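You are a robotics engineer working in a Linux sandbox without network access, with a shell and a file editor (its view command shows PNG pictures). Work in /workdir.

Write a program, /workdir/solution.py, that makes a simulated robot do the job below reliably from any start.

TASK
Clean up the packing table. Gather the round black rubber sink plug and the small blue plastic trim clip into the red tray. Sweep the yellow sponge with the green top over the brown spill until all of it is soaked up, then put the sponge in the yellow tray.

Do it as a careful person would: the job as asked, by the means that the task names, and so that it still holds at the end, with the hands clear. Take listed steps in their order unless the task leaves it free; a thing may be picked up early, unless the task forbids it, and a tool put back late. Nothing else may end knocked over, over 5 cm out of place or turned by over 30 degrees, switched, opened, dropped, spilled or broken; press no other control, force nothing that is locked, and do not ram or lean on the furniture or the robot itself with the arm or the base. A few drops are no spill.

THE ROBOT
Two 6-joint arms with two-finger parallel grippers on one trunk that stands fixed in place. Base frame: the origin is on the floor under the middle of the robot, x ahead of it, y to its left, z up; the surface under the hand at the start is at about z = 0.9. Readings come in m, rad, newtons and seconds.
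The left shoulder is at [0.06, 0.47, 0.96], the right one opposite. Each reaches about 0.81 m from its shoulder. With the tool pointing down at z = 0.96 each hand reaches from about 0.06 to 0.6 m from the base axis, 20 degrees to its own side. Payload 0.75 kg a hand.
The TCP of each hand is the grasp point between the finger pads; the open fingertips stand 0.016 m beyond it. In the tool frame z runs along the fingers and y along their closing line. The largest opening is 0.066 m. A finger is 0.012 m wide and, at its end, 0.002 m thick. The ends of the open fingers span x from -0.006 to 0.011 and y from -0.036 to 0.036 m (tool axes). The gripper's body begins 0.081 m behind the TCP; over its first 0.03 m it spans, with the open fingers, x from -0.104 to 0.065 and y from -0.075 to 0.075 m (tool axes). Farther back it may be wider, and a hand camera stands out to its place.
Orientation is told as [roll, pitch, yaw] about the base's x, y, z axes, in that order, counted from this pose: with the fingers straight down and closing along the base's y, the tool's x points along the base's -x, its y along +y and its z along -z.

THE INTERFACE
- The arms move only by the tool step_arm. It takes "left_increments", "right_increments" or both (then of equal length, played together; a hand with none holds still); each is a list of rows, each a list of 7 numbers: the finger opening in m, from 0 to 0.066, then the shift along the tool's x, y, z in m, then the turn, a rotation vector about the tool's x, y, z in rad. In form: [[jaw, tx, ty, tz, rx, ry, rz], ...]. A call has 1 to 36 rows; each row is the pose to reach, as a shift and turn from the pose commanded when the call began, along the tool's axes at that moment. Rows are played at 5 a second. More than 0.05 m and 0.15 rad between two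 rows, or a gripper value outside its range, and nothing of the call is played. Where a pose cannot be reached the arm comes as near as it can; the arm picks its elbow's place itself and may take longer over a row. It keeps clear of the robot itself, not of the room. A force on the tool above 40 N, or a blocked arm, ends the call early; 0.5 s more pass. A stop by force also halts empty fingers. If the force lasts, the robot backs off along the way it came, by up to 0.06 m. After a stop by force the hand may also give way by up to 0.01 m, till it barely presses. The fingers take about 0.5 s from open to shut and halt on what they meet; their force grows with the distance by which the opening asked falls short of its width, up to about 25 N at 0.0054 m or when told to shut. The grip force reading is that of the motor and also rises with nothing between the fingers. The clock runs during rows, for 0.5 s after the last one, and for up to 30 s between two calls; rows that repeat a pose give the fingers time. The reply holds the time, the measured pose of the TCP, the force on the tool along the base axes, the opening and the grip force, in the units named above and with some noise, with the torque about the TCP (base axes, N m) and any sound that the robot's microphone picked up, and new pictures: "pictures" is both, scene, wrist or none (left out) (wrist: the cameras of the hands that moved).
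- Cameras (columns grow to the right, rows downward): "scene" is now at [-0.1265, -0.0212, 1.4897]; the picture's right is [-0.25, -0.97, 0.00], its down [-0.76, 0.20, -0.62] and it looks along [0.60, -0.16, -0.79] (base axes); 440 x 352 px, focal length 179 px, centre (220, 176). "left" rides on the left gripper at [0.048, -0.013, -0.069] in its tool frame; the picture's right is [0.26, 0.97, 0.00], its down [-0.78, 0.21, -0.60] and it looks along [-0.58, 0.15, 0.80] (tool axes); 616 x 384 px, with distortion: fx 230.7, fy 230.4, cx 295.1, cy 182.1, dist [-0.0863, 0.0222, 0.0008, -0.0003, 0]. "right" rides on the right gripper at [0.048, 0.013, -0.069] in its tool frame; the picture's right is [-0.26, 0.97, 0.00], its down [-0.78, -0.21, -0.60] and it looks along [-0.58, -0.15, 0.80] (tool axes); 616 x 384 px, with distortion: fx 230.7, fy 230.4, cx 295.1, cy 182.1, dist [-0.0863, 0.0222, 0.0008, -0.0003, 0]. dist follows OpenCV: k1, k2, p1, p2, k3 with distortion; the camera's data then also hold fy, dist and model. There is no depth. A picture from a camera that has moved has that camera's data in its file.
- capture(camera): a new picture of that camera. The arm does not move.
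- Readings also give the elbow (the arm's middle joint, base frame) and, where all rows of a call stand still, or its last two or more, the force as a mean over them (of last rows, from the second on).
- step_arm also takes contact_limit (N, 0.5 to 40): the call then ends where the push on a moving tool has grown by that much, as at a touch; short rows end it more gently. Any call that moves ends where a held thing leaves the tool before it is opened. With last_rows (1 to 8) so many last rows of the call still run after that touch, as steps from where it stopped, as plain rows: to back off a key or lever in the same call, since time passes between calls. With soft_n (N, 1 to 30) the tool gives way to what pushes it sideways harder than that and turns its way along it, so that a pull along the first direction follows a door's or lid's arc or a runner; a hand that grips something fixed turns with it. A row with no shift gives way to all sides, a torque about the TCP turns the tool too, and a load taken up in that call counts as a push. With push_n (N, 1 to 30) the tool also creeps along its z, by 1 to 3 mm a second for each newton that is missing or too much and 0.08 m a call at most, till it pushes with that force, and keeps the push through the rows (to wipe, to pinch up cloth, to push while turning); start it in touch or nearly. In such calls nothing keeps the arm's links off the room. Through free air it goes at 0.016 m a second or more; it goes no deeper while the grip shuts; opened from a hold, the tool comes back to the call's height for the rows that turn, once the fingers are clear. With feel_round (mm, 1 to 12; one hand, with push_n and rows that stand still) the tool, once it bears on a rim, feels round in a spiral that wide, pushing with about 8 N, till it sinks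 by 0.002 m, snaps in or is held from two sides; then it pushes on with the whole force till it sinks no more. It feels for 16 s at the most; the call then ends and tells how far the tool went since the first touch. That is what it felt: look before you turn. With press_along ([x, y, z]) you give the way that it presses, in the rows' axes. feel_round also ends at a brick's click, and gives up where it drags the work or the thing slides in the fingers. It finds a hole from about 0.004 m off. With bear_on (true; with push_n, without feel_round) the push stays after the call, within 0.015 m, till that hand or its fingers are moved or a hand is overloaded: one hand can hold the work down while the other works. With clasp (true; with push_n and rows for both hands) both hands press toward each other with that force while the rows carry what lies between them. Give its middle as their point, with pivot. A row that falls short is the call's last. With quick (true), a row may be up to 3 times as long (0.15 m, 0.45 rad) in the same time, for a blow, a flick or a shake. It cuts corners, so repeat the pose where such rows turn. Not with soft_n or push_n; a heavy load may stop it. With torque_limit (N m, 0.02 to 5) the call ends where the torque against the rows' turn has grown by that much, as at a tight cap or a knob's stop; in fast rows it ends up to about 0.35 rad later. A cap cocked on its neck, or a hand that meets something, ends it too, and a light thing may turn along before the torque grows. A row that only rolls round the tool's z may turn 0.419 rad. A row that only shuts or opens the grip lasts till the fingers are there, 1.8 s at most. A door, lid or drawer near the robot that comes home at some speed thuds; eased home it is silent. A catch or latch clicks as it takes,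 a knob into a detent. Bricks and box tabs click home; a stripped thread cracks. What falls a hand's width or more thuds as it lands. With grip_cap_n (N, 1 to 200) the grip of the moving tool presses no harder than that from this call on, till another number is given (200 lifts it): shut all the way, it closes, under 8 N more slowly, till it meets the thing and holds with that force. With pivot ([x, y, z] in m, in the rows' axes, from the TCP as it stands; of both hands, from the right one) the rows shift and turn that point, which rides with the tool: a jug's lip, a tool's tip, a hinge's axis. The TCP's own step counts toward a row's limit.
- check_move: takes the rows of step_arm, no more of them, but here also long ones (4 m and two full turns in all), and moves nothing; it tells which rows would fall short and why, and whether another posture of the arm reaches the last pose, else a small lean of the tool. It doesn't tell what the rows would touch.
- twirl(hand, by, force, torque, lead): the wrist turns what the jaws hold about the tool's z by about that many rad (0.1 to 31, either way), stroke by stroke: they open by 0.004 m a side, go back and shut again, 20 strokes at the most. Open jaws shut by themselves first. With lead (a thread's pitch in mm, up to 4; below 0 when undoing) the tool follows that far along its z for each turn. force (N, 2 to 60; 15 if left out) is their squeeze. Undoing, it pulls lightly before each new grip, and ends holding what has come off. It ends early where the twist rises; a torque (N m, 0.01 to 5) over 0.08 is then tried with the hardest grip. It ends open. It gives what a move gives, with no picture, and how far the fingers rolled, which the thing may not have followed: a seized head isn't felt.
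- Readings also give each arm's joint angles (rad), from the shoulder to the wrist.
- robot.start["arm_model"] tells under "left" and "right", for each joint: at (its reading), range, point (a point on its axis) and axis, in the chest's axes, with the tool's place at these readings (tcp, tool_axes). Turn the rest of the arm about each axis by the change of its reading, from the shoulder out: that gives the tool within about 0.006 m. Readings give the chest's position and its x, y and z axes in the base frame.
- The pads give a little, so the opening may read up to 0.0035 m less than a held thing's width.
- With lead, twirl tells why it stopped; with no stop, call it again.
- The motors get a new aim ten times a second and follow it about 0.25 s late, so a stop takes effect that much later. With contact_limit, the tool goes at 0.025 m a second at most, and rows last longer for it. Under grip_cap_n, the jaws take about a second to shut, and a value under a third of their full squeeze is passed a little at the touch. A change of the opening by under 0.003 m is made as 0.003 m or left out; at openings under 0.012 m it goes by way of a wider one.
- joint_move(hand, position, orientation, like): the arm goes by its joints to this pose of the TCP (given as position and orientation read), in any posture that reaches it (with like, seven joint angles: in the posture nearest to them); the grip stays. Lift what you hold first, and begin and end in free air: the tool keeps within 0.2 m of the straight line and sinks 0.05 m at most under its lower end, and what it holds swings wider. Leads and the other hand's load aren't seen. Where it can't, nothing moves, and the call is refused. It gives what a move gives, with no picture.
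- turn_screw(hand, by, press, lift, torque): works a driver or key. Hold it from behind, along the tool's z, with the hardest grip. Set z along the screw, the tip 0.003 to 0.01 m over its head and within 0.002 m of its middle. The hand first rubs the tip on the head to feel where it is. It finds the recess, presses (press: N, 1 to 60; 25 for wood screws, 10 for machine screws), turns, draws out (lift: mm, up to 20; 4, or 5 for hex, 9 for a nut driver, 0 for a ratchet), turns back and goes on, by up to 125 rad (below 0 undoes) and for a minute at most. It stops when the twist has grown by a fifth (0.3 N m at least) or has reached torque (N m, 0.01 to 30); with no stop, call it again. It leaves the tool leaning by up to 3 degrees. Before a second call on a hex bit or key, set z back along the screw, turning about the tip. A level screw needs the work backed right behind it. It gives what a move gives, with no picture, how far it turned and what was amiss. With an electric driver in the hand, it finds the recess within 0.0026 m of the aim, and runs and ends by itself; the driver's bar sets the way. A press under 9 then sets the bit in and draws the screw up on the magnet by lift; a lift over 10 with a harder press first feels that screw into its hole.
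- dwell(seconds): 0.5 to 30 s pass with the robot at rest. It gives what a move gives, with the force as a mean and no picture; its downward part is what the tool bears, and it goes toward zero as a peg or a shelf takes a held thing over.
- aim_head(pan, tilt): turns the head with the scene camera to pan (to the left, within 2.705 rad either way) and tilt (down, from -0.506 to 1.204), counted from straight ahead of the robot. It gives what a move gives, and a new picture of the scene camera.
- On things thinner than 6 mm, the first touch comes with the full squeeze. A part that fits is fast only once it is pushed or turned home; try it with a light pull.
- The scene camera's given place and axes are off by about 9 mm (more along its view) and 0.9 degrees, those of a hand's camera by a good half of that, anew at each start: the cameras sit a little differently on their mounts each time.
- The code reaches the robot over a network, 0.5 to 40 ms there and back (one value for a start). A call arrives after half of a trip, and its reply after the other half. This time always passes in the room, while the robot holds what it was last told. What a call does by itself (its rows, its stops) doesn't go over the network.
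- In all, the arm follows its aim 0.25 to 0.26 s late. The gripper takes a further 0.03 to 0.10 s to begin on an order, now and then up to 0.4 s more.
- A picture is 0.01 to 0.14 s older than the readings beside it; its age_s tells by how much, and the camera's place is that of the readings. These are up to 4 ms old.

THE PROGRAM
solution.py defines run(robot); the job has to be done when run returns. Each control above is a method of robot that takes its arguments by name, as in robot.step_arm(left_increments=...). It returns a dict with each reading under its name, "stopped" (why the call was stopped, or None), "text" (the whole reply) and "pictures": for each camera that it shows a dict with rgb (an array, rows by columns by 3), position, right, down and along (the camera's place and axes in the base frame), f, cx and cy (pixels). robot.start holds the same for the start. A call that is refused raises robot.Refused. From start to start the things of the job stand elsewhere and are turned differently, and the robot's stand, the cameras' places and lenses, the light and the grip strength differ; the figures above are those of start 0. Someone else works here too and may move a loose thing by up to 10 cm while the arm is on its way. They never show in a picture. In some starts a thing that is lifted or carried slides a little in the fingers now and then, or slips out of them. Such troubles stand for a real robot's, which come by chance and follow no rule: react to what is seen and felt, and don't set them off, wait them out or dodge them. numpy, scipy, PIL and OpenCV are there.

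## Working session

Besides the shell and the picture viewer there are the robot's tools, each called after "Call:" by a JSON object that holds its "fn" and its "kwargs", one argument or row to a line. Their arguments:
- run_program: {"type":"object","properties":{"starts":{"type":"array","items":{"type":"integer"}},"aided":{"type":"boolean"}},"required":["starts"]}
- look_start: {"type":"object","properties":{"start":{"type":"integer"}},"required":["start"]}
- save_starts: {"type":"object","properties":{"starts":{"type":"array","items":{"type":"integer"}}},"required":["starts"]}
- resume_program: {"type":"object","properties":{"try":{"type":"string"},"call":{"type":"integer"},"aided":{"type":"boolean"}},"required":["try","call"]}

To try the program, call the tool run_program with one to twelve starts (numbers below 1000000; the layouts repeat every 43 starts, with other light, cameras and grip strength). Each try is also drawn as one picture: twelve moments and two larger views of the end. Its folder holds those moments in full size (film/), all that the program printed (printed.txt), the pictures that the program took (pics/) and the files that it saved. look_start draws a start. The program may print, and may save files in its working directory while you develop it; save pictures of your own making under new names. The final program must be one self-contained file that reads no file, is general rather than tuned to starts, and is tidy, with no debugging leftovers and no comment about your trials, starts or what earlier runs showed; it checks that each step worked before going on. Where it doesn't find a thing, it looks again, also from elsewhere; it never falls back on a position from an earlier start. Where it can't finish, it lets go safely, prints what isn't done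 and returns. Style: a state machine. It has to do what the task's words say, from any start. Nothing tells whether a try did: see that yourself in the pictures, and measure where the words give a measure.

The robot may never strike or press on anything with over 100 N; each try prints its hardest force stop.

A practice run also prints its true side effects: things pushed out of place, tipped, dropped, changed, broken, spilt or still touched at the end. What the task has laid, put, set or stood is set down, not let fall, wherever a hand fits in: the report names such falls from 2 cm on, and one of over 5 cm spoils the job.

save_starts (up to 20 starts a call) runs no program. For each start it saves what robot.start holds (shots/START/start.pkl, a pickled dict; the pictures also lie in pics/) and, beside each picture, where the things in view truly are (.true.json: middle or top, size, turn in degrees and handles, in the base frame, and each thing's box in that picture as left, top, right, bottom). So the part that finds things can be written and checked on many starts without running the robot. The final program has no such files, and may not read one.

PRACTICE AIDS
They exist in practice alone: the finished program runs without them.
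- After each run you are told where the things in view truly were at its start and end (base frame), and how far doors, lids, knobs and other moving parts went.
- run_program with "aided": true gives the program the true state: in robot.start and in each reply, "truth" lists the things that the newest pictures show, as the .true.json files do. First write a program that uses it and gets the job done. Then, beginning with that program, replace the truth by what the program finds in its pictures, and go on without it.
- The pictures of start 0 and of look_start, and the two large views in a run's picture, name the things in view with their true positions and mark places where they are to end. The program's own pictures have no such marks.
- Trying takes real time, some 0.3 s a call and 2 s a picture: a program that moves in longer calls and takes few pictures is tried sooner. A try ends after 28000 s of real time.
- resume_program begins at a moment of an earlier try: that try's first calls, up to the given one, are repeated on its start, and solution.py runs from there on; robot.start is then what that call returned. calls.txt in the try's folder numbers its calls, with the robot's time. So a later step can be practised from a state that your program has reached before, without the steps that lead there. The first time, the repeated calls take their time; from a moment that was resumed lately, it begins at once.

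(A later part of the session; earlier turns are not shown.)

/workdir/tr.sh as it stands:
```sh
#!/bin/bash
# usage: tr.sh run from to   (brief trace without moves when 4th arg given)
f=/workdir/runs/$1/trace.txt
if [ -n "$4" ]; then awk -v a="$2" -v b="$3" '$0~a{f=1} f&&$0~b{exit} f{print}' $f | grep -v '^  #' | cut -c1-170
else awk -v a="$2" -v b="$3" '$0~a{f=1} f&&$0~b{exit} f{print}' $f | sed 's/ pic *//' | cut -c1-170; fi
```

```bash
cd /workdir; python3 dev/sum.py 031 | cut -c1-420; ./tr.sh 031_start43 'SETBACK the sponge slip' 'WITHDRAW' | awk '/STATE STOW/{n++} n>=1' | grep -v choose | cut -c1-150 | head -48
```

```text
031_start43 fpdffpdfpdYMFUFPWCSFPSLHLHLHLHLHLHLHLHL. Fmax 33 low [6, 3, 3, 3, -2, -3] slides 22 ahead [7, 6, 6, 5] rem ['0'] intray [] tilt ['0.5', '1.3', '1.0', '0.4', '16.6', '27.8', '22.8', '19.4', '18.4', '21.9', '15.3', '15.1'] watch [[1, 0], [0, 0]]
031_start44 fpdfffffffffpdfpdYMFUFPWCSFTFPSLF. Fmax 30 low [4, 4, 4, 7, 1, -2] slides 21 ahead [5, 4, 6, 5] rem ['0'] intray ['[0.0082 0.0062]'] tilt ['1.9', '1.1', '20.5', '1.6', '3.8', '3.5', '3.5'] watch [[1, -1], [1, -1], [3, -2]]
031_start45 fpdfpdfpdfYMFPWCSFTFPSLF. Fmax 32 low [2, -4, -7, 2, -2] slides 23 ahead [6, 4, 8, 6] rem ['0'] intray ['[-0.0021 -0.0078]'] tilt ['1.5', '28.7', '3.0', '0.8', '0.6', '0.4'] watch [[-1, 1], [13, 12], [-1, 0]]
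031_start46 fpdffpdfpdYMFPWCSFTFTFTF. Fmax 30 low [2, 4, 4, 5] slides 11 ahead [6, 5] rem ['0'] intray ['[ 0.0043 -0.0008]'] tilt ['1.0', '20.9', '15.9', '13.9', '0.7'] watch [[0, 0]]
031_start47 fpdfpddfpdfpdYMFPWFPWCSLF. Fmax 31 low [5, 0, 26, 8, 5, 5, 8, 0] slides 21 ahead [5, 5, 4, 4] rem ['0'] intray ['[-0.0034  0.    ]'] tilt ['1.0', '0.7', '1.5', '2.3', '1.8', '2.9'] watch [[0, 0], [0, -1]]
031_start48 fpfpdfpdfpdfpdYMFPWCSFTFTFUFUFUFUFUFUF. Fmax 32 low [3, 4, 3, 4, 5, 7] slides 11 ahead [6, 6] rem ['0'] intray [] tilt ['2.0', '19.2', '17.8', '4.5', '0.9', '0.2', '0.1', '0.4', '0.7'] watch [[0, 0]]
STATE STOW_SPONGE
  #164 l t=298.4 n=4 p=[0.3322, 0.2676, 1.0894] o=[0.0, 0.056, -0.998] F=[-0.6, 1.3, -1.1] w=0.0655 ff=0.1stopped in row 1 (right hand): the held thin
  #165 l t=299.7 n=4 p=[0.3314, 0.2677, 1.0919] o=[-0.005, 0.046, -0.996] F=[3.08, -2.99, -4.49] w=0.0655 ff=0.0
    fit yellow tray [ 0.6431 -0.1398  1.3996] err [-0. -0.] -0.0004 match 0.98 misfit 0.15 shown 0.87 belied 0.13
    see yellow tray [ 0.6431 -0.1398  1.3996] twist [-1.4 -1.  -0. ] rise 0.0001
    watched [ 0.3053 -0.4088 -5.303 ]
  #166 r t=302.4 n=10 p=[0.6269, -0.1493, 0.9783] o=[0.039, -0.618, 0.548] F=[-23.4, -11.0, -4.3] w=0.0463 ff=4.5
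    ahead 0.00518557103459593 0.04513835582121825
  #167 l t=303.2 n=1 p=[0.3314, 0.2681, 1.0928] o=[-0.005, 0.044, -0.997] F=[4.0, -3.82, -3.14] w=0.0655 ff=0.0
    fit yellow tray [ 0.6383 -0.131   1.4086] err [1.  0.1] 0.0021 match 0.73 misfit 1.41 shown 0.84 belied 0.15
  #168 r t=304.4 n=2 p=[0.6333, -0.1456, 0.9764] o=[0.033, -0.574, 0.564] F=[-28.5, -14.3, -7.8] w=0.0463 ff=4.6
  #169 r t=305.6 n=3 p=[0.6334, -0.1469, 0.9709] o=[0.03, -0.564, 0.562] F=[2.62, 1.33, 5.06] w=0.0463 ff=5.1
  #170 r t=306.7 n=3 p=[0.6325, -0.1472, 0.9598] o=[0.032, -0.56, 0.562] F=[7.97, 5.37, 6.49] w=0.0463 ff=4.7
  #171 r t=307.9 n=3 p=[0.6318, -0.1468, 0.9507] o=[0.039, -0.56, 0.554] F=[7.53, 4.44, 6.36] w=0.0463 ff=4.8
  #172 r t=309.0 n=3 p=[0.6317, -0.1473, 0.942] o=[0.037, -0.564, 0.555] F=[6.7, 4.4, 6.44] w=0.0463 ff=4.9
  #173 r t=310.2 n=3 p=[0.6316, -0.1474, 0.9392] o=[0.037, -0.566, 0.557] F=[6.22, 3.77, 6.86] w=0.0463 ff=4.4
  #174 r t=311.3 n=3 p=[0.6319, -0.1472, 0.9365] o=[0.037, -0.569, 0.557] F=[5.81, 3.82, 7.11] w=0.0463 ff=4.7
  #175 r t=312.5 n=3 p=[0.6317, -0.1475, 0.9324] o=[0.037, -0.569, 0.555] F=[8.04, 4.63, 7.61] w=0.0463 ff=5.3
    lowered, off [-0.0004 -0.0005 -0.0029 -0.0035  0.0081  0.0021]
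  #176 r t=313.4 n=2 p=[0.6327, -0.1472, 0.9297] o=[0.035, -0.562, 0.558] F=[-13.9, -8.1, 2.0] w=0.0463 ff=4.7
  #177 r t=314.8 n=3 p=[0.6327, -0.1477, 0.9262] o=[0.03, -0.555, 0.562] F=[-20.71, -11.2, -1.21] w=0.066 ff=0.1
STATE LEAVE_SPONGE
  #178 r t=316.9 n=8 p=[0.633, -0.1466, 0.9323] o=[0.04, -0.556, 0.55] F=[2.2, 0.8, -7.3] w=0.066 ff=0.2
  #179 r t=318.1 n=3 p=[0.6354, -0.145, 0.9653] o=[0.031, -0.614, 0.56] F=[-2.5, -2.8, -8.7] w=0.066 ff=0.1
    fit sponge [ 0.6396 -0.1401  0.5021] err [  9.1 -13.8] -0.0132 match 0.62 misfit 0.34 shown 0.81 belied 0.19
    lie [ 0.643  -0.1378  0.9471] tilt 16.6
STATE UNHOOK_SPONGE
  #180 r t=319.6 n=4 p=[0.6357, -0.1451, 0.9542] o=[0.031, -0.625, 0.557] F=[27.2, 14.5, 3.6] w=0.066 ff=0.1
  #181 r t=320.6 n=2 p=[0.6326, -0.1447, 0.9515] o=[0.038, -0.599, 0.562] F=[-23.4, -11.8, -3.6] w=0.066 ff=0.0
  #182 r t=321.7 n=2 p=[0.6363, -0.1453, 0.9344] o=[0.031, -0.569, 0.558] F=[-18.0, -9.0, -0.2] w=0.066 ff=0.0
  #183 r t=322.6 n=2 p=[0.6366, -0.145, 0.9318] o=[0.032, -0.56, 0.559] F=[-24.8, -14.1, -1.5] w=0.066 ff=0.1
  #184 r t=324.4 n=3 p=[0.6359, -0.1434, 0.932] o=[0.042, -0.56, 0.551] F=[-19.28, -9.66, 0.62] w=0.0385 ff=7.0stopped in row 2 (right hand): the held
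  #185 r t=325.6 n=3 p=[0.6359, -0.1442, 0.9322] o=[0.037, -0.558, 0.553] F=[-12.81, -7.24, -3.76] w=0.066 ff=0.0
STATE LEAVE_SPONGE
  #186 r t=327.6 n=7 p=[0.6333, -0.1453, 0.9469] o=[0.037, -0.586, 0.551] F=[29.2, 15.7, 2.6] w=0.066 ff=0.0
  #187 r t=328.5 n=2 p=[0.6326, -0.1453, 0.9618] o=[0.031, -0.605, 0.564] F=[10.9, 6.4, -4.7] w=0.066 ff=0.0
    fit sponge [ 0.6444 -0.154   0.4966] err [23.7 14.5] -0.0395 match 0.36 misfit 0.41 shown 0.79 belied 0.04
    lie [ 0.634 -0.137  0.973] tilt 27.8
STATE UNHOOK_SPONGE
  #188 r t=330.1 n=4 p=[0.6327, -0.145, 0.9533] o=[0.031, -0.618, 0.566] F=[23.1, 13.3, 3.6] w=0.066 ff=0.1
  #189 r t=331.1 n=2 p=[0.6321, -0.1466, 0.9476] o=[0.031, -0.597, 0.558] F=[-16.5, -9.1, -1.1] w=0.066 ff=0.1
  #190 r t=332.0 n=2 p=[0.6336, -0.1457, 0.9312] o=[0.033, -0.557, 0.559] F=[-26.3, -14.7, -3.6] w=0.066 ff=0.0
  #191 r t=333.5 n=3 p=[0.6335, -0.1456, 0.931] o=[0.033, -0.557, 0.559] F=[-16.21, -9.26, 0.57] w=0.0447 ff=5.1stopped in row 2 (right hand): the hel
  #192 r t=334.9 n=3 p=[0.6334, -0.1455, 0.931] o=[0.035, -0.557, 0.559] F=[4.76, 2.93, 1.53] w=0.0658 ff=0.3
STATE LEAVE_SPONGE
  #193 r t=336.9 n=7 p=[0.6341, -0.1458, 0.9477] o=[0.03, -0.585, 0.56] F=[28.9, 14.9, 2.1] w=0.0658 ff=0.6
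  #194 r t=337.8 n=2 p=[0.6339, -0.1462, 0.9629] o=[0.033, -0.613, 0.553] F=[19.3, 10.1, -0.9] w=0.0658 ff=0.3
    fit sponge [ 0.6432 -0.1563  3.6425] err [21.   8.8] -0.043 match 0.37 misfit 0.37 shown 0.66 belied 0.09
```

```bash
cd /workdir; wc -l src/*.py; cat src/a_geometry.py
```

```text
  155 src/a_geometry.py
  253 src/b_seeing.py
  229 src/c_arm.py
  177 src/d_planning.py
  440 src/e_job.py
 1254 total
"""Clean up the packing table.

A state machine gathers the sink plug and the trim clip into the red tray, wipes up the spill with the sponge
and lays the sponge in the yellow tray. Things are found by fitting their outlines to the pictures.

A pose is [x, y, z, yaw, lean, roll] of the TCP; a place is [x, y, yaw] of a thing on the table.
"""
import itertools
import math
import re
from collections import Counter
from dataclasses import dataclass
from enum import Enum, auto

import cv2
import numpy as np
from scipy.ndimage import map_coordinates
from scipy.optimize import least_squares
from scipy.spatial.transform import Rotation

TABLE = 0.9
OPEN = 0.066
PUSHING = 0.035
TIP = 0.016
WALL = 0.003
SAG = 0.03
STAIN_GRID = 0.002
GRIP_HEIGHT = 0.012
GREEN_FROM = 0.026
SPONGE_SQUEEZE = 0.046
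LEAST_SLACK, AMPLE_SLACK = 0.008, 0.035
CALIBRATIONS = 5
COARSE = (0.04, 0.04, 0.005)
FINE = (0.015, 0.015, 0.003)
UP = np.array([0.0, 0.0, 1.0])
DOWN = np.diag([-1.0, 1.0, -1.0])
X, Y, Z, YAW, LEAN, ROLL = range(6)


# ---------------------------------------------------------------- geometry

def rot(vector):
    return cv2.Rodrigues(np.asarray(vector, float))[0]


def wrap(angle, period=2 * math.pi):
    return (angle + period / 2) % period - period / 2


def heading(angle):
    return np.array([math.cos(angle), math.sin(angle)])


def distance(a, b):
    return math.hypot(a[X] - b[X], a[Y] - b[Y])


def in_frame(points, place):
    """The points' x and y along and across a place."""
    return (np.asarray(points)[..., :2] - place[:2]) @ rot(UP * place[2])[:2, :2]


def tool_axes(pose):
    angles = np.asarray(pose)[..., [ROLL, LEAN, YAW]] * [1, -1, 1]
    return Rotation.from_euler("xyz", angles).as_matrix() @ DOWN


def pointing(xy, height, yaw, lean=0.0, back=0.0):
    """The pose that puts the fingertips so high over xy, drawn back along the fingers by `back`."""
    tips = np.array([xy[X], xy[Y], TABLE + height])
    return np.r_[tips - (TIP + back) * np.r_[heading(yaw) * math.sin(lean), -math.cos(lean)], yaw, lean, 0.0]


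def shifted(pose, up=0.0, ahead=0.0, left=0.0):
    step = ahead * heading(pose[YAW]) + left * heading(pose[YAW] + math.pi / 2)
    return pose + [*step, up, 0, 0, 0]


def drawn_back(pose, back):
    return pose - np.r_[back * tool_axes(pose)[:, Z], 0, 0, 0]


def hull(points):
    return points[cv2.convexHull(points.astype(np.float32), returnPoints=False)[:, 0]]


def outside(points, polygon):
    """How far each point lies outside a convex polygon; negative inside."""
    edge = np.roll(polygon, -1, 0) - polygon
    normal = np.c_[edge[:, 1], -edge[:, 0]] / (np.linalg.norm(edge, axis=1)[:, None] + 1e-12)
    return (points @ normal.T - (polygon * normal).sum(1)).max(1)


def overlap(a, b):
    a, b = (1000 * a).astype(np.float32), (1000 * b).astype(np.float32)
    common = cv2.intersectConvexConvex(a, b)[0]
    return common / max(cv2.contourArea(a) + cv2.contourArea(b) - common, 1e-6)


def centroid(polygon):
    m = cv2.moments((1000 * polygon).astype(np.float32))
    return np.array([m["m10"], m["m01"]]) / (1000 * m["m00"]) if m["m00"] else polygon.mean(0)


# ---------------------------------------------------------------- the things

def slab(length, width, radius, heights):
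    arc = np.linspace(0, math.pi / 2, 5)
    corner = np.c_[length / 2 - radius * (1 - np.cos(arc)), width / 2 - radius * (1 - np.sin(arc))]
    ring = np.vstack([corner * signs for signs in ((1, 1), (-1, 1), (-1, -1), (1, -1))])
    return np.vstack([np.c_[ring, np.full(len(ring), z)] for z in heights])


def rings(*sections):
    arc = np.linspace(0, 2 * math.pi, 24, endpoint=False)
    return np.vstack([np.c_[r * np.cos(arc), r * np.sin(arc), np.full(24, z)] for r, z in sections])


def on_its_side(points):
    return points @ rot([0, math.pi / 2 + 0.34, 0]).T + [-0.0085, 0, 0.0098]


@dataclass(frozen=True, eq=False)
class Thing:
    """The convex parts of a thing that show its colour, and the turn after which it looks the same."""
    name: str
    colour: str
    parts: tuple
    period: float

    @property
    def size(self):
        """Half the length, half the width and the height."""
        return np.abs(np.vstack(self.parts)).max(0)

    def placed(self, place):
        return [part @ rot(UP * place[2]).T + [place[X], place[Y], TABLE] for part in self.parts]

    def gap(self, points, place, hollow=False):
        """How far points are from the thing, or from its walls where they are to go inside it."""
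        aside = (np.abs(in_frame(points, place)) - self.size[:2]).max(-1)
        return np.maximum(-aside - WALL if hollow else aside, points[..., Z] - TABLE - self.size[Z])

    def holds(self, place, other):
        return bool((np.abs(in_frame(other, place)) < self.size[:2] - WALL).all())


PLUG = Thing("sink plug", "dark", (rings((0.021, 0.0), (0.0235, 0.009), (0.0235, 0.011)),), 0.0)
CLIP = Thing("trim clip", "blue", (on_its_side(rings((0.0097, 0.0), (0.0097, 0.002))),
                                   on_its_side(rings((0.004, 0.002), (0.0043, 0.0175), (0.001, 0.021)))), 2 * math.pi)
SPONGE = Thing("sponge", "green", (slab(0.095, 0.065, 0.008, (GREEN_FROM, 0.032)),), math.pi)
RED_TRAY = Thing("red tray", "red", (slab(0.11, 0.11, 0.004, (0.0, 0.04)),), math.pi / 2)
YELLOW_TRAY = Thing("yellow tray", "yellow", (slab(0.12, 0.12, 0.004, (0.0, 0.03)),), math.pi / 2)
CARTON = Thing("brake pad box", "red", (slab(0.16, 0.09, 0.001, (0.0, 0.075)),), math.pi)
CARTON_END = Thing("end of the brake pad box", "red", (slab(0.002, 0.09, 0.0005, (0.0, 0.075)),), math.pi)
```

```bash
cd /workdir; cat src/b_seeing.py
```

```text
# ---------------------------------------------------------------- seeing

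class View:
    """One picture, scaled so that the table is white, with its camera."""

    def __init__(self, picture):
        self.position = np.array(picture["position"], float)
        self.pivot = self.position
        self.axes = np.column_stack([picture["right"], picture["down"], picture["along"]])
        self.f = picture["f"]
        self.lens = np.array([[self.f, 0, picture["cx"]], [0, picture.get("fy", self.f), picture["cy"]], [0, 0, 1]])
        self.dist = np.array(picture.get("dist", np.zeros(5)), float)
        rgb = np.asarray(picture["rgb"], np.float32)
        sample = rgb[::4, ::4].reshape(-1, 3)
        pale = sample[sample.min(1) >= 0.65 * sample.max(1)]
        white = np.median(pale[pale.max(1) >= np.percentile(pale.max(1), 70)], 0)
        self.image = cv2.GaussianBlur(rgb, (0, 0), 0.6) / np.maximum(white, 1)
        self.glare = rgb[..., :2].min(2) >= 250
        self.fingers = np.zeros(rgb.shape[:2], bool)

    def mask(self, colour):
        r, g, b = cv2.split(self.image)
        high = self.image.max(2)
        if colour == "red":
            found = (r - np.maximum(g, b) > 0.25 * r) & (r > 0.2) & (g - b < 0.3 * (r - b))
            found = cv2.morphologyEx(found.astype(np.uint8), cv2.MORPH_OPEN, np.ones((3, 3))) > 0
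        elif colour == "green":
            found = (g - np.maximum(r, b) > 0.02 + 0.05 * g) & (g > 0.12)
        elif colour == "yellow":
            found = (np.minimum(r, g) - b > 0.3 * high) & (high > 0.35) & (g > 0.7 * r) & (g < 1.15 * r)
        elif colour == "blue":
            found = (b - r > 0.07 + 0.1 * b) & (b > 1.08 * g)
        else:
            found = (high < 0.55) & (high - self.image.min(2) < 0.13)
        return found & ~self.fingers

    def flat(self, pixels):
        """Pixels as points on the ideal picture plane at distance 1."""
        pixels = np.asarray(pixels, float).reshape(-1, 1, 2)
        return cv2.undistortPointsIter(pixels, self.lens, self.dist, None, None, (3, 20, 1e-7))[:, 0]

    def rays(self, pixels):
        flat = self.flat(pixels)
        return np.c_[flat, np.ones(len(flat))] @ self.axes.T

    def on_table(self, pixels, height=0.0):
        rays = self.rays(pixels)
        reach = (TABLE + height - self.position[Z]) / np.minimum(rays[:, Z], -1e-3)
        return self.position[:2] + rays[:, :2] * reach[:, None]

    def project(self, points, error=(0.0, 0.0, 0.0)):
        """Points on the ideal picture plane, given the camera's error: tilt about x, tilt about y, height."""
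        tilt = rot([error[X], error[Y], 0])
        position = self.pivot + tilt @ (self.position - self.pivot) + UP * error[Z]
        seen = (points - position) @ (tilt @ self.axes)
        return seen[:, :2] / np.maximum(seen[:, 2:], 1e-3)

    def silhouette(self, points, error=(0.0, 0.0, 0.0)):
        return hull(self.project(points, error))

    def sample(self, layer, flat, missing=0.0):
        """What a layer of the picture holds at points of the ideal picture plane."""
        rays = np.c_[np.clip(flat, -3, 3), np.ones(len(flat))]
        pixels = cv2.projectPoints(rays, np.zeros(3), np.zeros(3), self.lens, self.dist)[0][:, 0]
        return map_coordinates(layer.astype(np.float32), pixels.T[::-1], order=1, cval=missing)

    def blobs(self, colour):
        contours, links = cv2.findContours(self.mask(colour).astype(np.uint8), cv2.RETR_CCOMP, cv2.CHAIN_APPROX_NONE)
        return [c[:, 0] for k, c in enumerate(contours) if links[0, k, 3] < 0 and len(c) >= 4]

    def edge(self, contour, convex):
        """A blob's outline to a fraction of a pixel, without the stretches where something hides it."""
        tangent = (np.roll(contour, -2, 0) - np.roll(contour, 2, 0)).astype(float)
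        normal = np.c_[-tangent[:, 1], tangent[:, 0]] / (np.linalg.norm(tangent, axis=1)[:, None] + 1e-9)
        across = contour[:, None] + np.linspace(-3, 4, 15)[None, :, None] * normal[:, None]
        where = [across[..., 1], across[..., 0]]
        colour = np.stack([map_coordinates(c, where, order=1, mode="nearest") for c in cv2.split(self.image)], -1)
        inner, outer = colour[:, :2].mean(1), colour[:, -2:].mean(1)
        step = inner - outer
        share = np.einsum("ijk,ik->ij", colour - outer[:, None], step) / ((step ** 2).sum(1)[:, None] + 1e-9)
        points = contour + normal * (np.clip(share, 0, 1).sum(1) * 0.5 - 3.25)[:, None]
        good = (outer.max(1) > 0.4) & (np.abs(step).max(1) > 0.15)
        good &= map_coordinates(self.fingers.astype(float), where, order=0, cval=1.0).max(1) == 0
        if convex:
            border = cv2.convexHull(contour)
            good &= np.array([cv2.pointPolygonTest(border, (float(u), float(v)), True) < 2 for u, v in contour])
        return points[good]


@dataclass
class Blob:
    place: np.ndarray
    match: float
    contour: np.ndarray


@dataclass
class Fit:
    place: np.ndarray
    error: np.ndarray
    misfit: float


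def in_work_area(xy):
    return 0.15 < xy[X] < 0.80 and abs(xy[Y]) < 0.6


def candidates(view, thing):
    """The blobs of the thing's colour, best first by how well they match its outline at their distance."""
    middle = np.vstack(thing.parts)[:, Z].mean()
    found = []
    for contour in view.blobs(thing.colour):
        border = hull((contour[:, None] + [[-0.5, 0], [0.5, 0], [0, -0.5], [0, 0.5]]).reshape(-1, 2))
        xy = view.on_table(centroid(border), middle)[0]
        shape = view.flat(border)
        extent = np.ptp(shape, axis=0).max() / np.ptp(view.project(np.vstack(thing.placed([*xy, 0]))), axis=0).max()
        if not (in_work_area(xy) and 0.25 < extent < 3):
            continue
        filled = (cv2.contourArea(contour) + len(contour) / 2) / cv2.contourArea(border.astype(np.float32))
        best = Blob(np.r_[xy, 0], 0.0, contour)
        for yaw in np.arange(0, max(thing.period, 0.1), math.pi / 18):
            model = view.silhouette(np.vstack(thing.placed([*xy, yaw])))
            match = min(1.0, filled / 0.7) * overlap(shape, model + centroid(shape) - centroid(model))
            if match > best.match:
                best = Blob(np.r_[xy, yaw], match, contour)
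        found.append(best)
    return sorted(found, key=lambda blob: -blob.match)


def fit_outline(view, thing, points, start, doubt):
    """Fits the thing's place, and the camera's error within its doubt, to points of an outline."""
    def misfit(x):
        return view.f * np.min([outside(points, view.silhouette(part, x[3:])) for part in thing.placed(x)], 0)

    def cost(x):
        off = misfit(x)
        robust = np.sign(off) * np.sqrt(2 * np.log1p(off ** 2 / 2))
        return np.r_[robust * math.sqrt(min(1.0, 30 / len(points))) / 0.6, x[3:] / doubt, x[2] - start[2]]

    scale = [0.002, 0.002, 0.05, 0.01, 0.01, 0.002]
    x = least_squares(cost, np.r_[start, 0, 0, 0], x_scale=scale, max_nfev=40).x
    return Fit(x[:3], x[3:], float(np.percentile(np.abs(misfit(x)), 65)))


def inner_points(view, thing, place, error=(0.0, 0.0, 0.0)):
    shapes = [view.silhouette(part, error) for part in thing.placed(place)]
    low, high = np.vstack(shapes).min(0), np.vstack(shapes).max(0)
    grid = low + (high - low) * np.mgrid[0:1:30j, 0:1:30j].reshape(2, -1).T
    return grid[np.min([outside(grid, shape) for shape in shapes], 0) <= 0]


def support(view, thing, fit):
    """The shares of a fitted thing's silhouette that show its colour, and that show something else."""
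    points = inner_points(view, thing, fit.place, fit.error)
    if len(points) == 0:
        return 0.0, 1.0
    coloured = view.mask(thing.colour)
    legible = coloured | ~view.glare
    other = legible & ~coloured & ~view.fingers & (view.image.max(2) > 0.4)
    total = max(view.sample(legible, points).sum(), 0.5 * len(points))
    return view.sample(coloured, points).sum() / total, view.sample(other, points).sum() / total


def measure(view, thing, doubt, near=None, within=0.16):
    """The best fit of the thing in a picture, or None where nothing there bears it out."""
    blobs = [b for b in candidates(view, thing) if b.match > 0.12 and (near is None or distance(b.place, near) < within)]
    for blob in blobs[:3]:
        points = view.edge(blob.contour, len(thing.parts) == 1)
        if len(points) < 12:
            continue
        turns = np.arange(0, max(thing.period, 0.1), min(thing.period, math.pi) / 3 or 1.0)
        starts = [blob.place + [0, 0, turn] for turn in turns] + ([] if near is None else [np.array(near)])
        fit = min((fit_outline(view, thing, view.flat(points), start, doubt) for start in starts), key=lambda f: f.misfit)
        shown, belied = support(view, thing, fit)
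        dbg('    fit', thing.name, fit.place, 'err', np.degrees(fit.error[:2]).round(1), round(fit.error[2], 4), 'match %.2f misfit %.2f shown %.2f belied %.2f' % (blob.match, fit.misfit, shown, belied))
        allowed = 0.7 + 0.0005 * view.f / np.linalg.norm(view.position - [*fit.place[:2], TABLE])
        if fit.misfit < allowed and shown > 0.35 and belied < 0.4 and (np.abs(fit.error) < 4 * np.array(doubt) + 0.01).all():
            return fit
    return None


def refine_carton(view, place):
    """The carton's place by its red end and bands, where the picture shows enough of them."""
    points = inner_points(view, CARTON, place)
    for contour in sorted(view.blobs("red"), key=len, reverse=True)[:3]:
        edge = view.edge(contour, convex=True)
        if len(edge) > 100 and (outside(points, hull(view.flat(contour))) < 0).mean() > 0.1:
            fit = fit_outline(view, CARTON, view.flat(edge), place, (0.003, 0.003, 0.001))
            dbg('    carton', place, fit.place, round(fit.misfit, 2))
            if fit.misfit < 1.0 and distance(fit.place, place) < 0.05:
                return fit.place
    return place


def stains(view, centre, radius, level):
    """The patches of table round a centre that are browner than the rest, as table points, the widest first."""
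    steps = np.arange(-radius, radius, STAIN_GRID)
    grid = np.stack(np.meshgrid(steps, steps, indexing="ij"), -1).reshape(-1, 2) + centre[:2]
    flat = view.project(np.c_[grid, np.full(len(grid), TABLE)])
    r, g, b = cv2.split(view.image)
    strong = (view.image.min(2) < 0.45 * view.image.max(2)) | (view.image.max(2) < 0.55) | view.mask("red")
    hidden = cv2.dilate(strong.astype(np.uint8), np.ones((5, 5)))
    bare = view.sample(hidden, flat, missing=1.0) < 0.5
    if not bare.any():
        return []
    brown = view.sample((r - b) / np.maximum(r, 0.1), flat)
    found = bare & (brown > np.median(brown[bare]) + level) & (view.sample(g - b - 0.3 * (r - b), flat) > 0)
    found = found.reshape(len(steps), -1).astype(np.uint8)
    count, labels = cv2.connectedComponents(found)
    width = cv2.distanceTransform(np.pad(found, 1), cv2.DIST_L2, 3)[1:-1, 1:-1]
    patches = sorted(range(1, count), key=lambda k: -width[labels == k].max())
    return [grid[labels.ravel() == k] for k in patches if (labels == k).sum() >= 4]


def find_spill(view, centre, radius, places):
    """The spill as table points, or None. Tints on and round the things at these places don't count."""
    for patch in stains(view, centre, radius, 0.1)[:3]:
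        middle = np.r_[patch.mean(0), TABLE]
        if len(patch) * STAIN_GRID ** 2 > 0.0008 and np.ptp(patch, axis=0).max() < 0.16 \
                and all(thing.gap(middle, place) > 0.015 for thing, place in places.items()):
            return patch
    return None


def remains_of(view, spill):
    """What is still brown where the spill was, as table points."""
    border = hull(spill)
    patches = [p for p in stains(view, spill.mean(0), 0.09, 0.08) if outside(p, border).min() < 0.008]
    return np.vstack([np.empty((0, 2)), *patches])


@dataclass
class Lie:
    """How the sponge lies: the middle of its top, and the top's normal."""
    top: np.ndarray
    normal: np.ndarray

    def level(self, tilt):
        return self.normal[Z] > math.cos(tilt) and self.top[Z] < TABLE + SPONGE.size[Z] + 0.018


def sponge_lie(view, near):
    """The lie of the sponge near a place, however it leans, or None."""
    view.pivot = np.r_[near[:2], TABLE + SPONGE.size[Z]]
    fit = measure(view, SPONGE, (0.2, 0.2, 0.015), near)
    if fit is None:
        return None
    tilt = rot([fit.error[X], fit.error[Y], 0])
    lie = Lie(view.pivot + tilt.T @ [*(fit.place[:2] - near[:2]), -fit.error[Z]], tilt.T @ UP)
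    dbg('    lie', lie.top, 'tilt %.1f' % math.degrees(math.acos(lie.normal[Z])))
    return lie
```

```bash
cd /workdir; cat src/c_arm.py
```

```text
# ---------------------------------------------------------------- one arm

class Setback(Exception):
    """A step did not work out."""


class Hand:
    """One arm with its camera. Poses are corrected by what the pictures tell of the readings' errors."""

    def __init__(self, robot, side):
        self.robot, self.side, self.jaw = robot, side, OPEN
        model = robot.start["arm_model"][side]
        joints = np.array(model["point"]) + robot.start["chest position"]
        self.shoulder = joints[1]
        self.upper_arm = np.linalg.norm(joints[3] - joints[1])
        self.forearm = np.linalg.norm(joints[5] - joints[3])
        self.length = np.linalg.norm(np.array(model["tcp"]) - model["point"][5])
        self.twist, self.rise = np.eye(3), 0.0
        self.mount, self.calibrations, self.backdrop = np.zeros(3), 0, 0.0
        self.load, self.places = None, {}
        self.read(robot.start)
        self.sent = self.reading
        self.look()

    def read(self, reply):
        axes = Rotation.from_euler("xyz", reply[self.side + "_orientation"]).as_matrix() @ DOWN
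        self.reading = (np.array(reply[self.side + "_position"], float), axes)
        self.force = np.array(reply.get(self.side + "_mean force", reply[self.side + "_force"]))
        self.width = reply[self.side + "_grip_width"]
        self.squeeze = reply[self.side + "_finger_force"]
        self.picture = (reply.get("pictures") or {}).get(self.side)

    def bearing(self, xy):
        return math.atan2(xy[Y] - self.shoulder[Y], xy[X] - self.shoulder[X])

    def to_pose(self, position, axes):
        roll, pitch, yaw = Rotation.from_matrix(self.twist @ axes @ DOWN).as_euler("xyz")
        bearing = self.bearing(position)
        return np.r_[position + UP * self.rise, bearing + wrap(yaw - bearing), -pitch, roll]

    def from_pose(self, pose):
        return pose[..., :3] - UP * self.rise, self.twist.T @ tool_axes(pose)

    @property
    def pose(self):
        return self.to_pose(*self.reading)

    @property
    def aim(self):
        return self.to_pose(*self.sent)

    def slack(self, poses):
        """For each pose, the arm's length to spare, up to what is ample; negative where the wrist can't bend so."""
        position, axes = self.from_pose(poses)
        wrist = position - self.length * axes[..., Z] - self.shoulder
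        span = np.linalg.norm(wrist, axis=1)
        bearing = np.arctan2(wrist[:, Y], wrist[:, X])
        elbow = (span ** 2 + self.forearm ** 2 - self.upper_arm ** 2) / (2 * span * self.forearm)
        slope = np.arcsin(wrist[:, Z] / span) - np.arccos(np.clip(elbow, -1, 1))
        forearm = np.c_[np.cos(bearing) * np.cos(slope), np.sin(bearing) * np.cos(slope), np.sin(slope)]
        bends = (span > 0.2) & ((forearm * axes[..., Z]).sum(1) > math.cos(2.15)) & (np.abs(poses[:, YAW] - bearing) < 2.7)
        return np.where(bends, np.minimum(self.upper_arm + self.forearm - span, AMPLE_SLACK), -1.0)

    def within_reach(self, pose):
        """The pose with the fingers tilted away from the shoulder by as little as makes it easy to reach."""
        aside = self.bearing(pose) - pose[YAW]
        tilts = np.arange(0, max(0.9 - pose[LEAN], 0.05), 0.01)
        poses = pose + np.outer(tilts, [0, 0, 0, 0, math.cos(aside), math.sin(aside)])
        return poses[np.argmax(self.slack(poses))]

    def above(self, xy, back):
        """A pose from which the camera has xy in full view, with the fingertips so far from it."""
        yaw = self.bearing(xy)
        poses = np.array([pointing(xy[:2] - 0.1 * back * heading(yaw), 0, yaw, lean, back) for lean in np.arange(0, 1.0, 0.02)])
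        slack = self.slack(poses)
        if slack.max() < LEAST_SLACK:
            raise Setback("it lies out of reach")
        return poses[np.argmax(slack)]

    def holding(self):
        if self.load is SPONGE:
            return self.squeeze > 1.5
        return self.load is not None and self.width > 0.003

    def move(self, *waypoints, jaw=None, stride=0.03, rest=1, look=False, **options):
        """Goes straight from waypoint to waypoint. Raises a Setback when blocked or when the load is lost."""
        self.jaw = self.jaw if jaw is None else float(np.clip(jaw, 0, OPEN))
        path = [self.aim]
        for goal in waypoints:
            change = goal - path[-1]
            count = math.ceil(max(np.linalg.norm(change[:3]) / stride, np.abs(change[3:]).sum() / 0.13, 1))
            path += list(np.linspace(path[-1], goal, count + 1)[1:])
        path = path[1:] + [path[-1]] * rest
        for first in range(0, len(path), 36):
            origin, axes = self.sent
            part = [self.from_pose(pose) for pose in path[first:first + 36]]
            rows = [[self.jaw, *(axes.T @ (p - origin)), *Rotation.from_matrix(axes.T @ a).as_rotvec()] for p, a in part]
            pictures = "wrist" if look and first + 36 >= len(path) else "none"
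            reply = self.robot.step_arm(**{self.side + "_increments": np.array(rows).tolist()}, pictures=pictures, **options)
            self.read(reply)
            stopped = reply["stopped"] or ("out of reach" if "out of reach" in reply["text"] else "")
            self.sent = self.reading if stopped else part[-1]
            if self.load and not self.holding():
                raise Setback(f"the {self.load.name} slipped out of the fingers")
            false_alarm = re.search(r"row (\d+).*held thing", stopped)
            if false_alarm and waypoints:
                return self.move(*path[first + int(false_alarm[1]):], stride=stride, look=look)
            if stopped and waypoints:
                raise Setback(f"the {self.side} arm was stopped on its way")

    def nudge(self, goal, **options):
        """Moves by what the readings lack of the goal, which makes up for the soft joints."""
        self.move(self.aim + goal - self.pose, **options)

    def settle(self, goal):
        for _ in range(4):
            self.nudge(goal)
            if np.abs(goal - self.pose)[:3].max() < 0.002:
                return

    def travel(self, goal, height=0.1 + SAG, **options):
        """Goes to a pose with the TCP at least so high over the table on the way."""
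        start, end = (shifted(pose, up=max(0.0, TABLE + height - pose[Z])) for pose in (self.aim, goal))
        count = 2 + int(distance(start, end) / 0.06 + abs(end[YAW] - start[YAW]) / 0.5)
        route = [self.within_reach(pose) for pose in np.linspace(start, end, count)]
        self.move(*route, self.within_reach(goal), **options)

    def rise_by(self, height, **options):
        pressing = max(0.0, self.pose[Z] - self.aim[Z])
        self.move(self.within_reach(shifted(self.aim, up=height + pressing)), **options)

    def lower(self, goal, beyond=0.008):
        """Comes down to a pose, or a little beyond, till the hand meets something. Gives the height left over."""
        for _ in range(20):
            before = self.pose[Z]
            left = before - goal[Z]
            if left < 0.001 - beyond:
                break
            step = float(np.clip(left - 0.004, 0.004, 0.01))
            if left > 0.008:
                self.nudge(shifted(goal, up=left - step), rest=2)
            else:
                self.move(shifted(self.aim, up=-step), rest=2)
            if before - self.pose[Z] < 0.6 * step and self.force[Z] > 9:
                self.move(shifted(self.aim, up=min((self.force[Z] - 7) / 2300, 0.008)))
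                break
        dbg('    lowered, off', self.pose - goal)
        return self.pose[Z] - goal[Z]

    def release(self, opening=OPEN):
        self.load = None
        self.move(jaw=opening, rest=3)

    def look(self):
        if self.picture is None:
            self.move(look=True)
        view = View(self.picture)
        position, axes = self.reading
        if self.width > OPEN - 0.001:
            if self.calibrations < CALIBRATIONS:
                self.backdrop = np.maximum(self.backdrop, view.image.max(2))
                self.calibrate(view)
            view.fingers = cv2.dilate((self.backdrop < 0.55).astype(np.uint8), np.ones((3, 3))) > 0
        view.pivot = position + UP * self.rise
        view.position = view.pivot + self.twist @ (view.position - position + axes @ self.mount)
        view.axes = self.twist @ view.axes
        return view

    def calibrate(self, view):
        """Finds where the camera sits on the hand from the corners of the two open fingertips."""
        position, axes = self.reading
        dark = cv2.resize(self.backdrop, None, fx=4, fy=4) < 0.55
        corners = []
        for inward, left in ((1, 95), (-1, 295)):
            window = dark[4 * 60:4 * 220, 4 * left:4 * (left + 200)].astype(np.uint8)
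            count, labels, stats, _ = cv2.connectedComponentsWithStats(window)
            if count < 2:
                return
            v, u = np.nonzero(labels == 1 + np.argmax(stats[1:, cv2.CC_STAT_AREA]))
            sideways = 1.0 if (inward == 1) == (self.side == "left") else 0.2
            k = np.argmax(inward * sideways * u - v)
            corners.append([(u[k] - 1.5) / 4 + left, (v[k] - 1.5) / 4 + 60])
        rays = view.rays(corners) @ axes
        pair = np.column_stack([-rays[0], rays[1]])
        depths = np.linalg.lstsq(pair, [0, OPEN, 0], rcond=None)[0]
        mount = np.array([0.006, 0.0, TIP]) - depths @ rays / 2 - axes.T @ (view.position - position)
        if np.linalg.norm(pair @ depths - [0, OPEN, 0]) < 0.0015 and np.linalg.norm(mount) < 0.028:
            self.mount = mount
            self.calibrations += 1
        dbg('    calibrate', self.side, self.calibrations, mount, np.linalg.norm(pair @ depths - [0, OPEN, 0]).round(4))

    def see(self, thing, near, doubt=FINE):
        """The thing's place in the hand's picture, or None. What the fit tells of the hand's errors is kept."""
        fit = measure(self.look(), thing, doubt, near)
        if fit is None:
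            return None
        self.twist = rot([fit.error[X], fit.error[Y], 0]) @ self.twist
        self.rise += fit.error[Z]
        self.places[thing] = fit.place
        dbg('    see', thing.name, fit.place, 'twist', np.degrees(cv2.Rodrigues(self.twist)[0].ravel()).round(1), 'rise %.4f' % self.rise)
        return fit.place

    def confirm(self, thing, within=0.012):
        """Measures a thing anew. Raises a Setback unless it is still where it was."""
        before = self.places[thing]
        place = self.see(thing, before)
        if place is None or distance(place, before) > within:
            raise Setback(f"the {thing.name} is not where it was")
        return place

    def sponge_ahead(self, level):
        """How far ahead of the fingertips the sponge's middle is. `level` is a pose in which it lay on the table."""
        view, pose = self.look(), self.pose
        turn = tool_axes(level) @ tool_axes(pose).T
        view.position, view.axes = level[:3] + turn @ (view.position - pose[:3]), turn @ view.axes
        rows, columns = np.nonzero(view.mask("green"))
        top = view.on_table(np.c_[columns, rows], GREEN_FROM) if len(rows) else np.empty((0, 2))
        points = in_frame(top, drawn_back(level, -TIP)[[X, Y, YAW]])
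        along = points[(np.abs(points[:, Y]) < 0.015) & (np.abs(points[:, X]) < 0.1), X]
        if len(along) < 200:
            raise Setback("the sponge is not between the fingers")
        dbg('    ahead', np.percentile(along, 0.5) + SPONGE.size[X], np.percentile(along, 99.5) - SPONGE.size[X])
        return float(np.percentile(along, 0.5) + SPONGE.size[X])

    @property
    def obstacles(self):
        return {thing: self.places[thing] for thing in (RED_TRAY, YELLOW_TRAY, CARTON) if thing in self.places}
```

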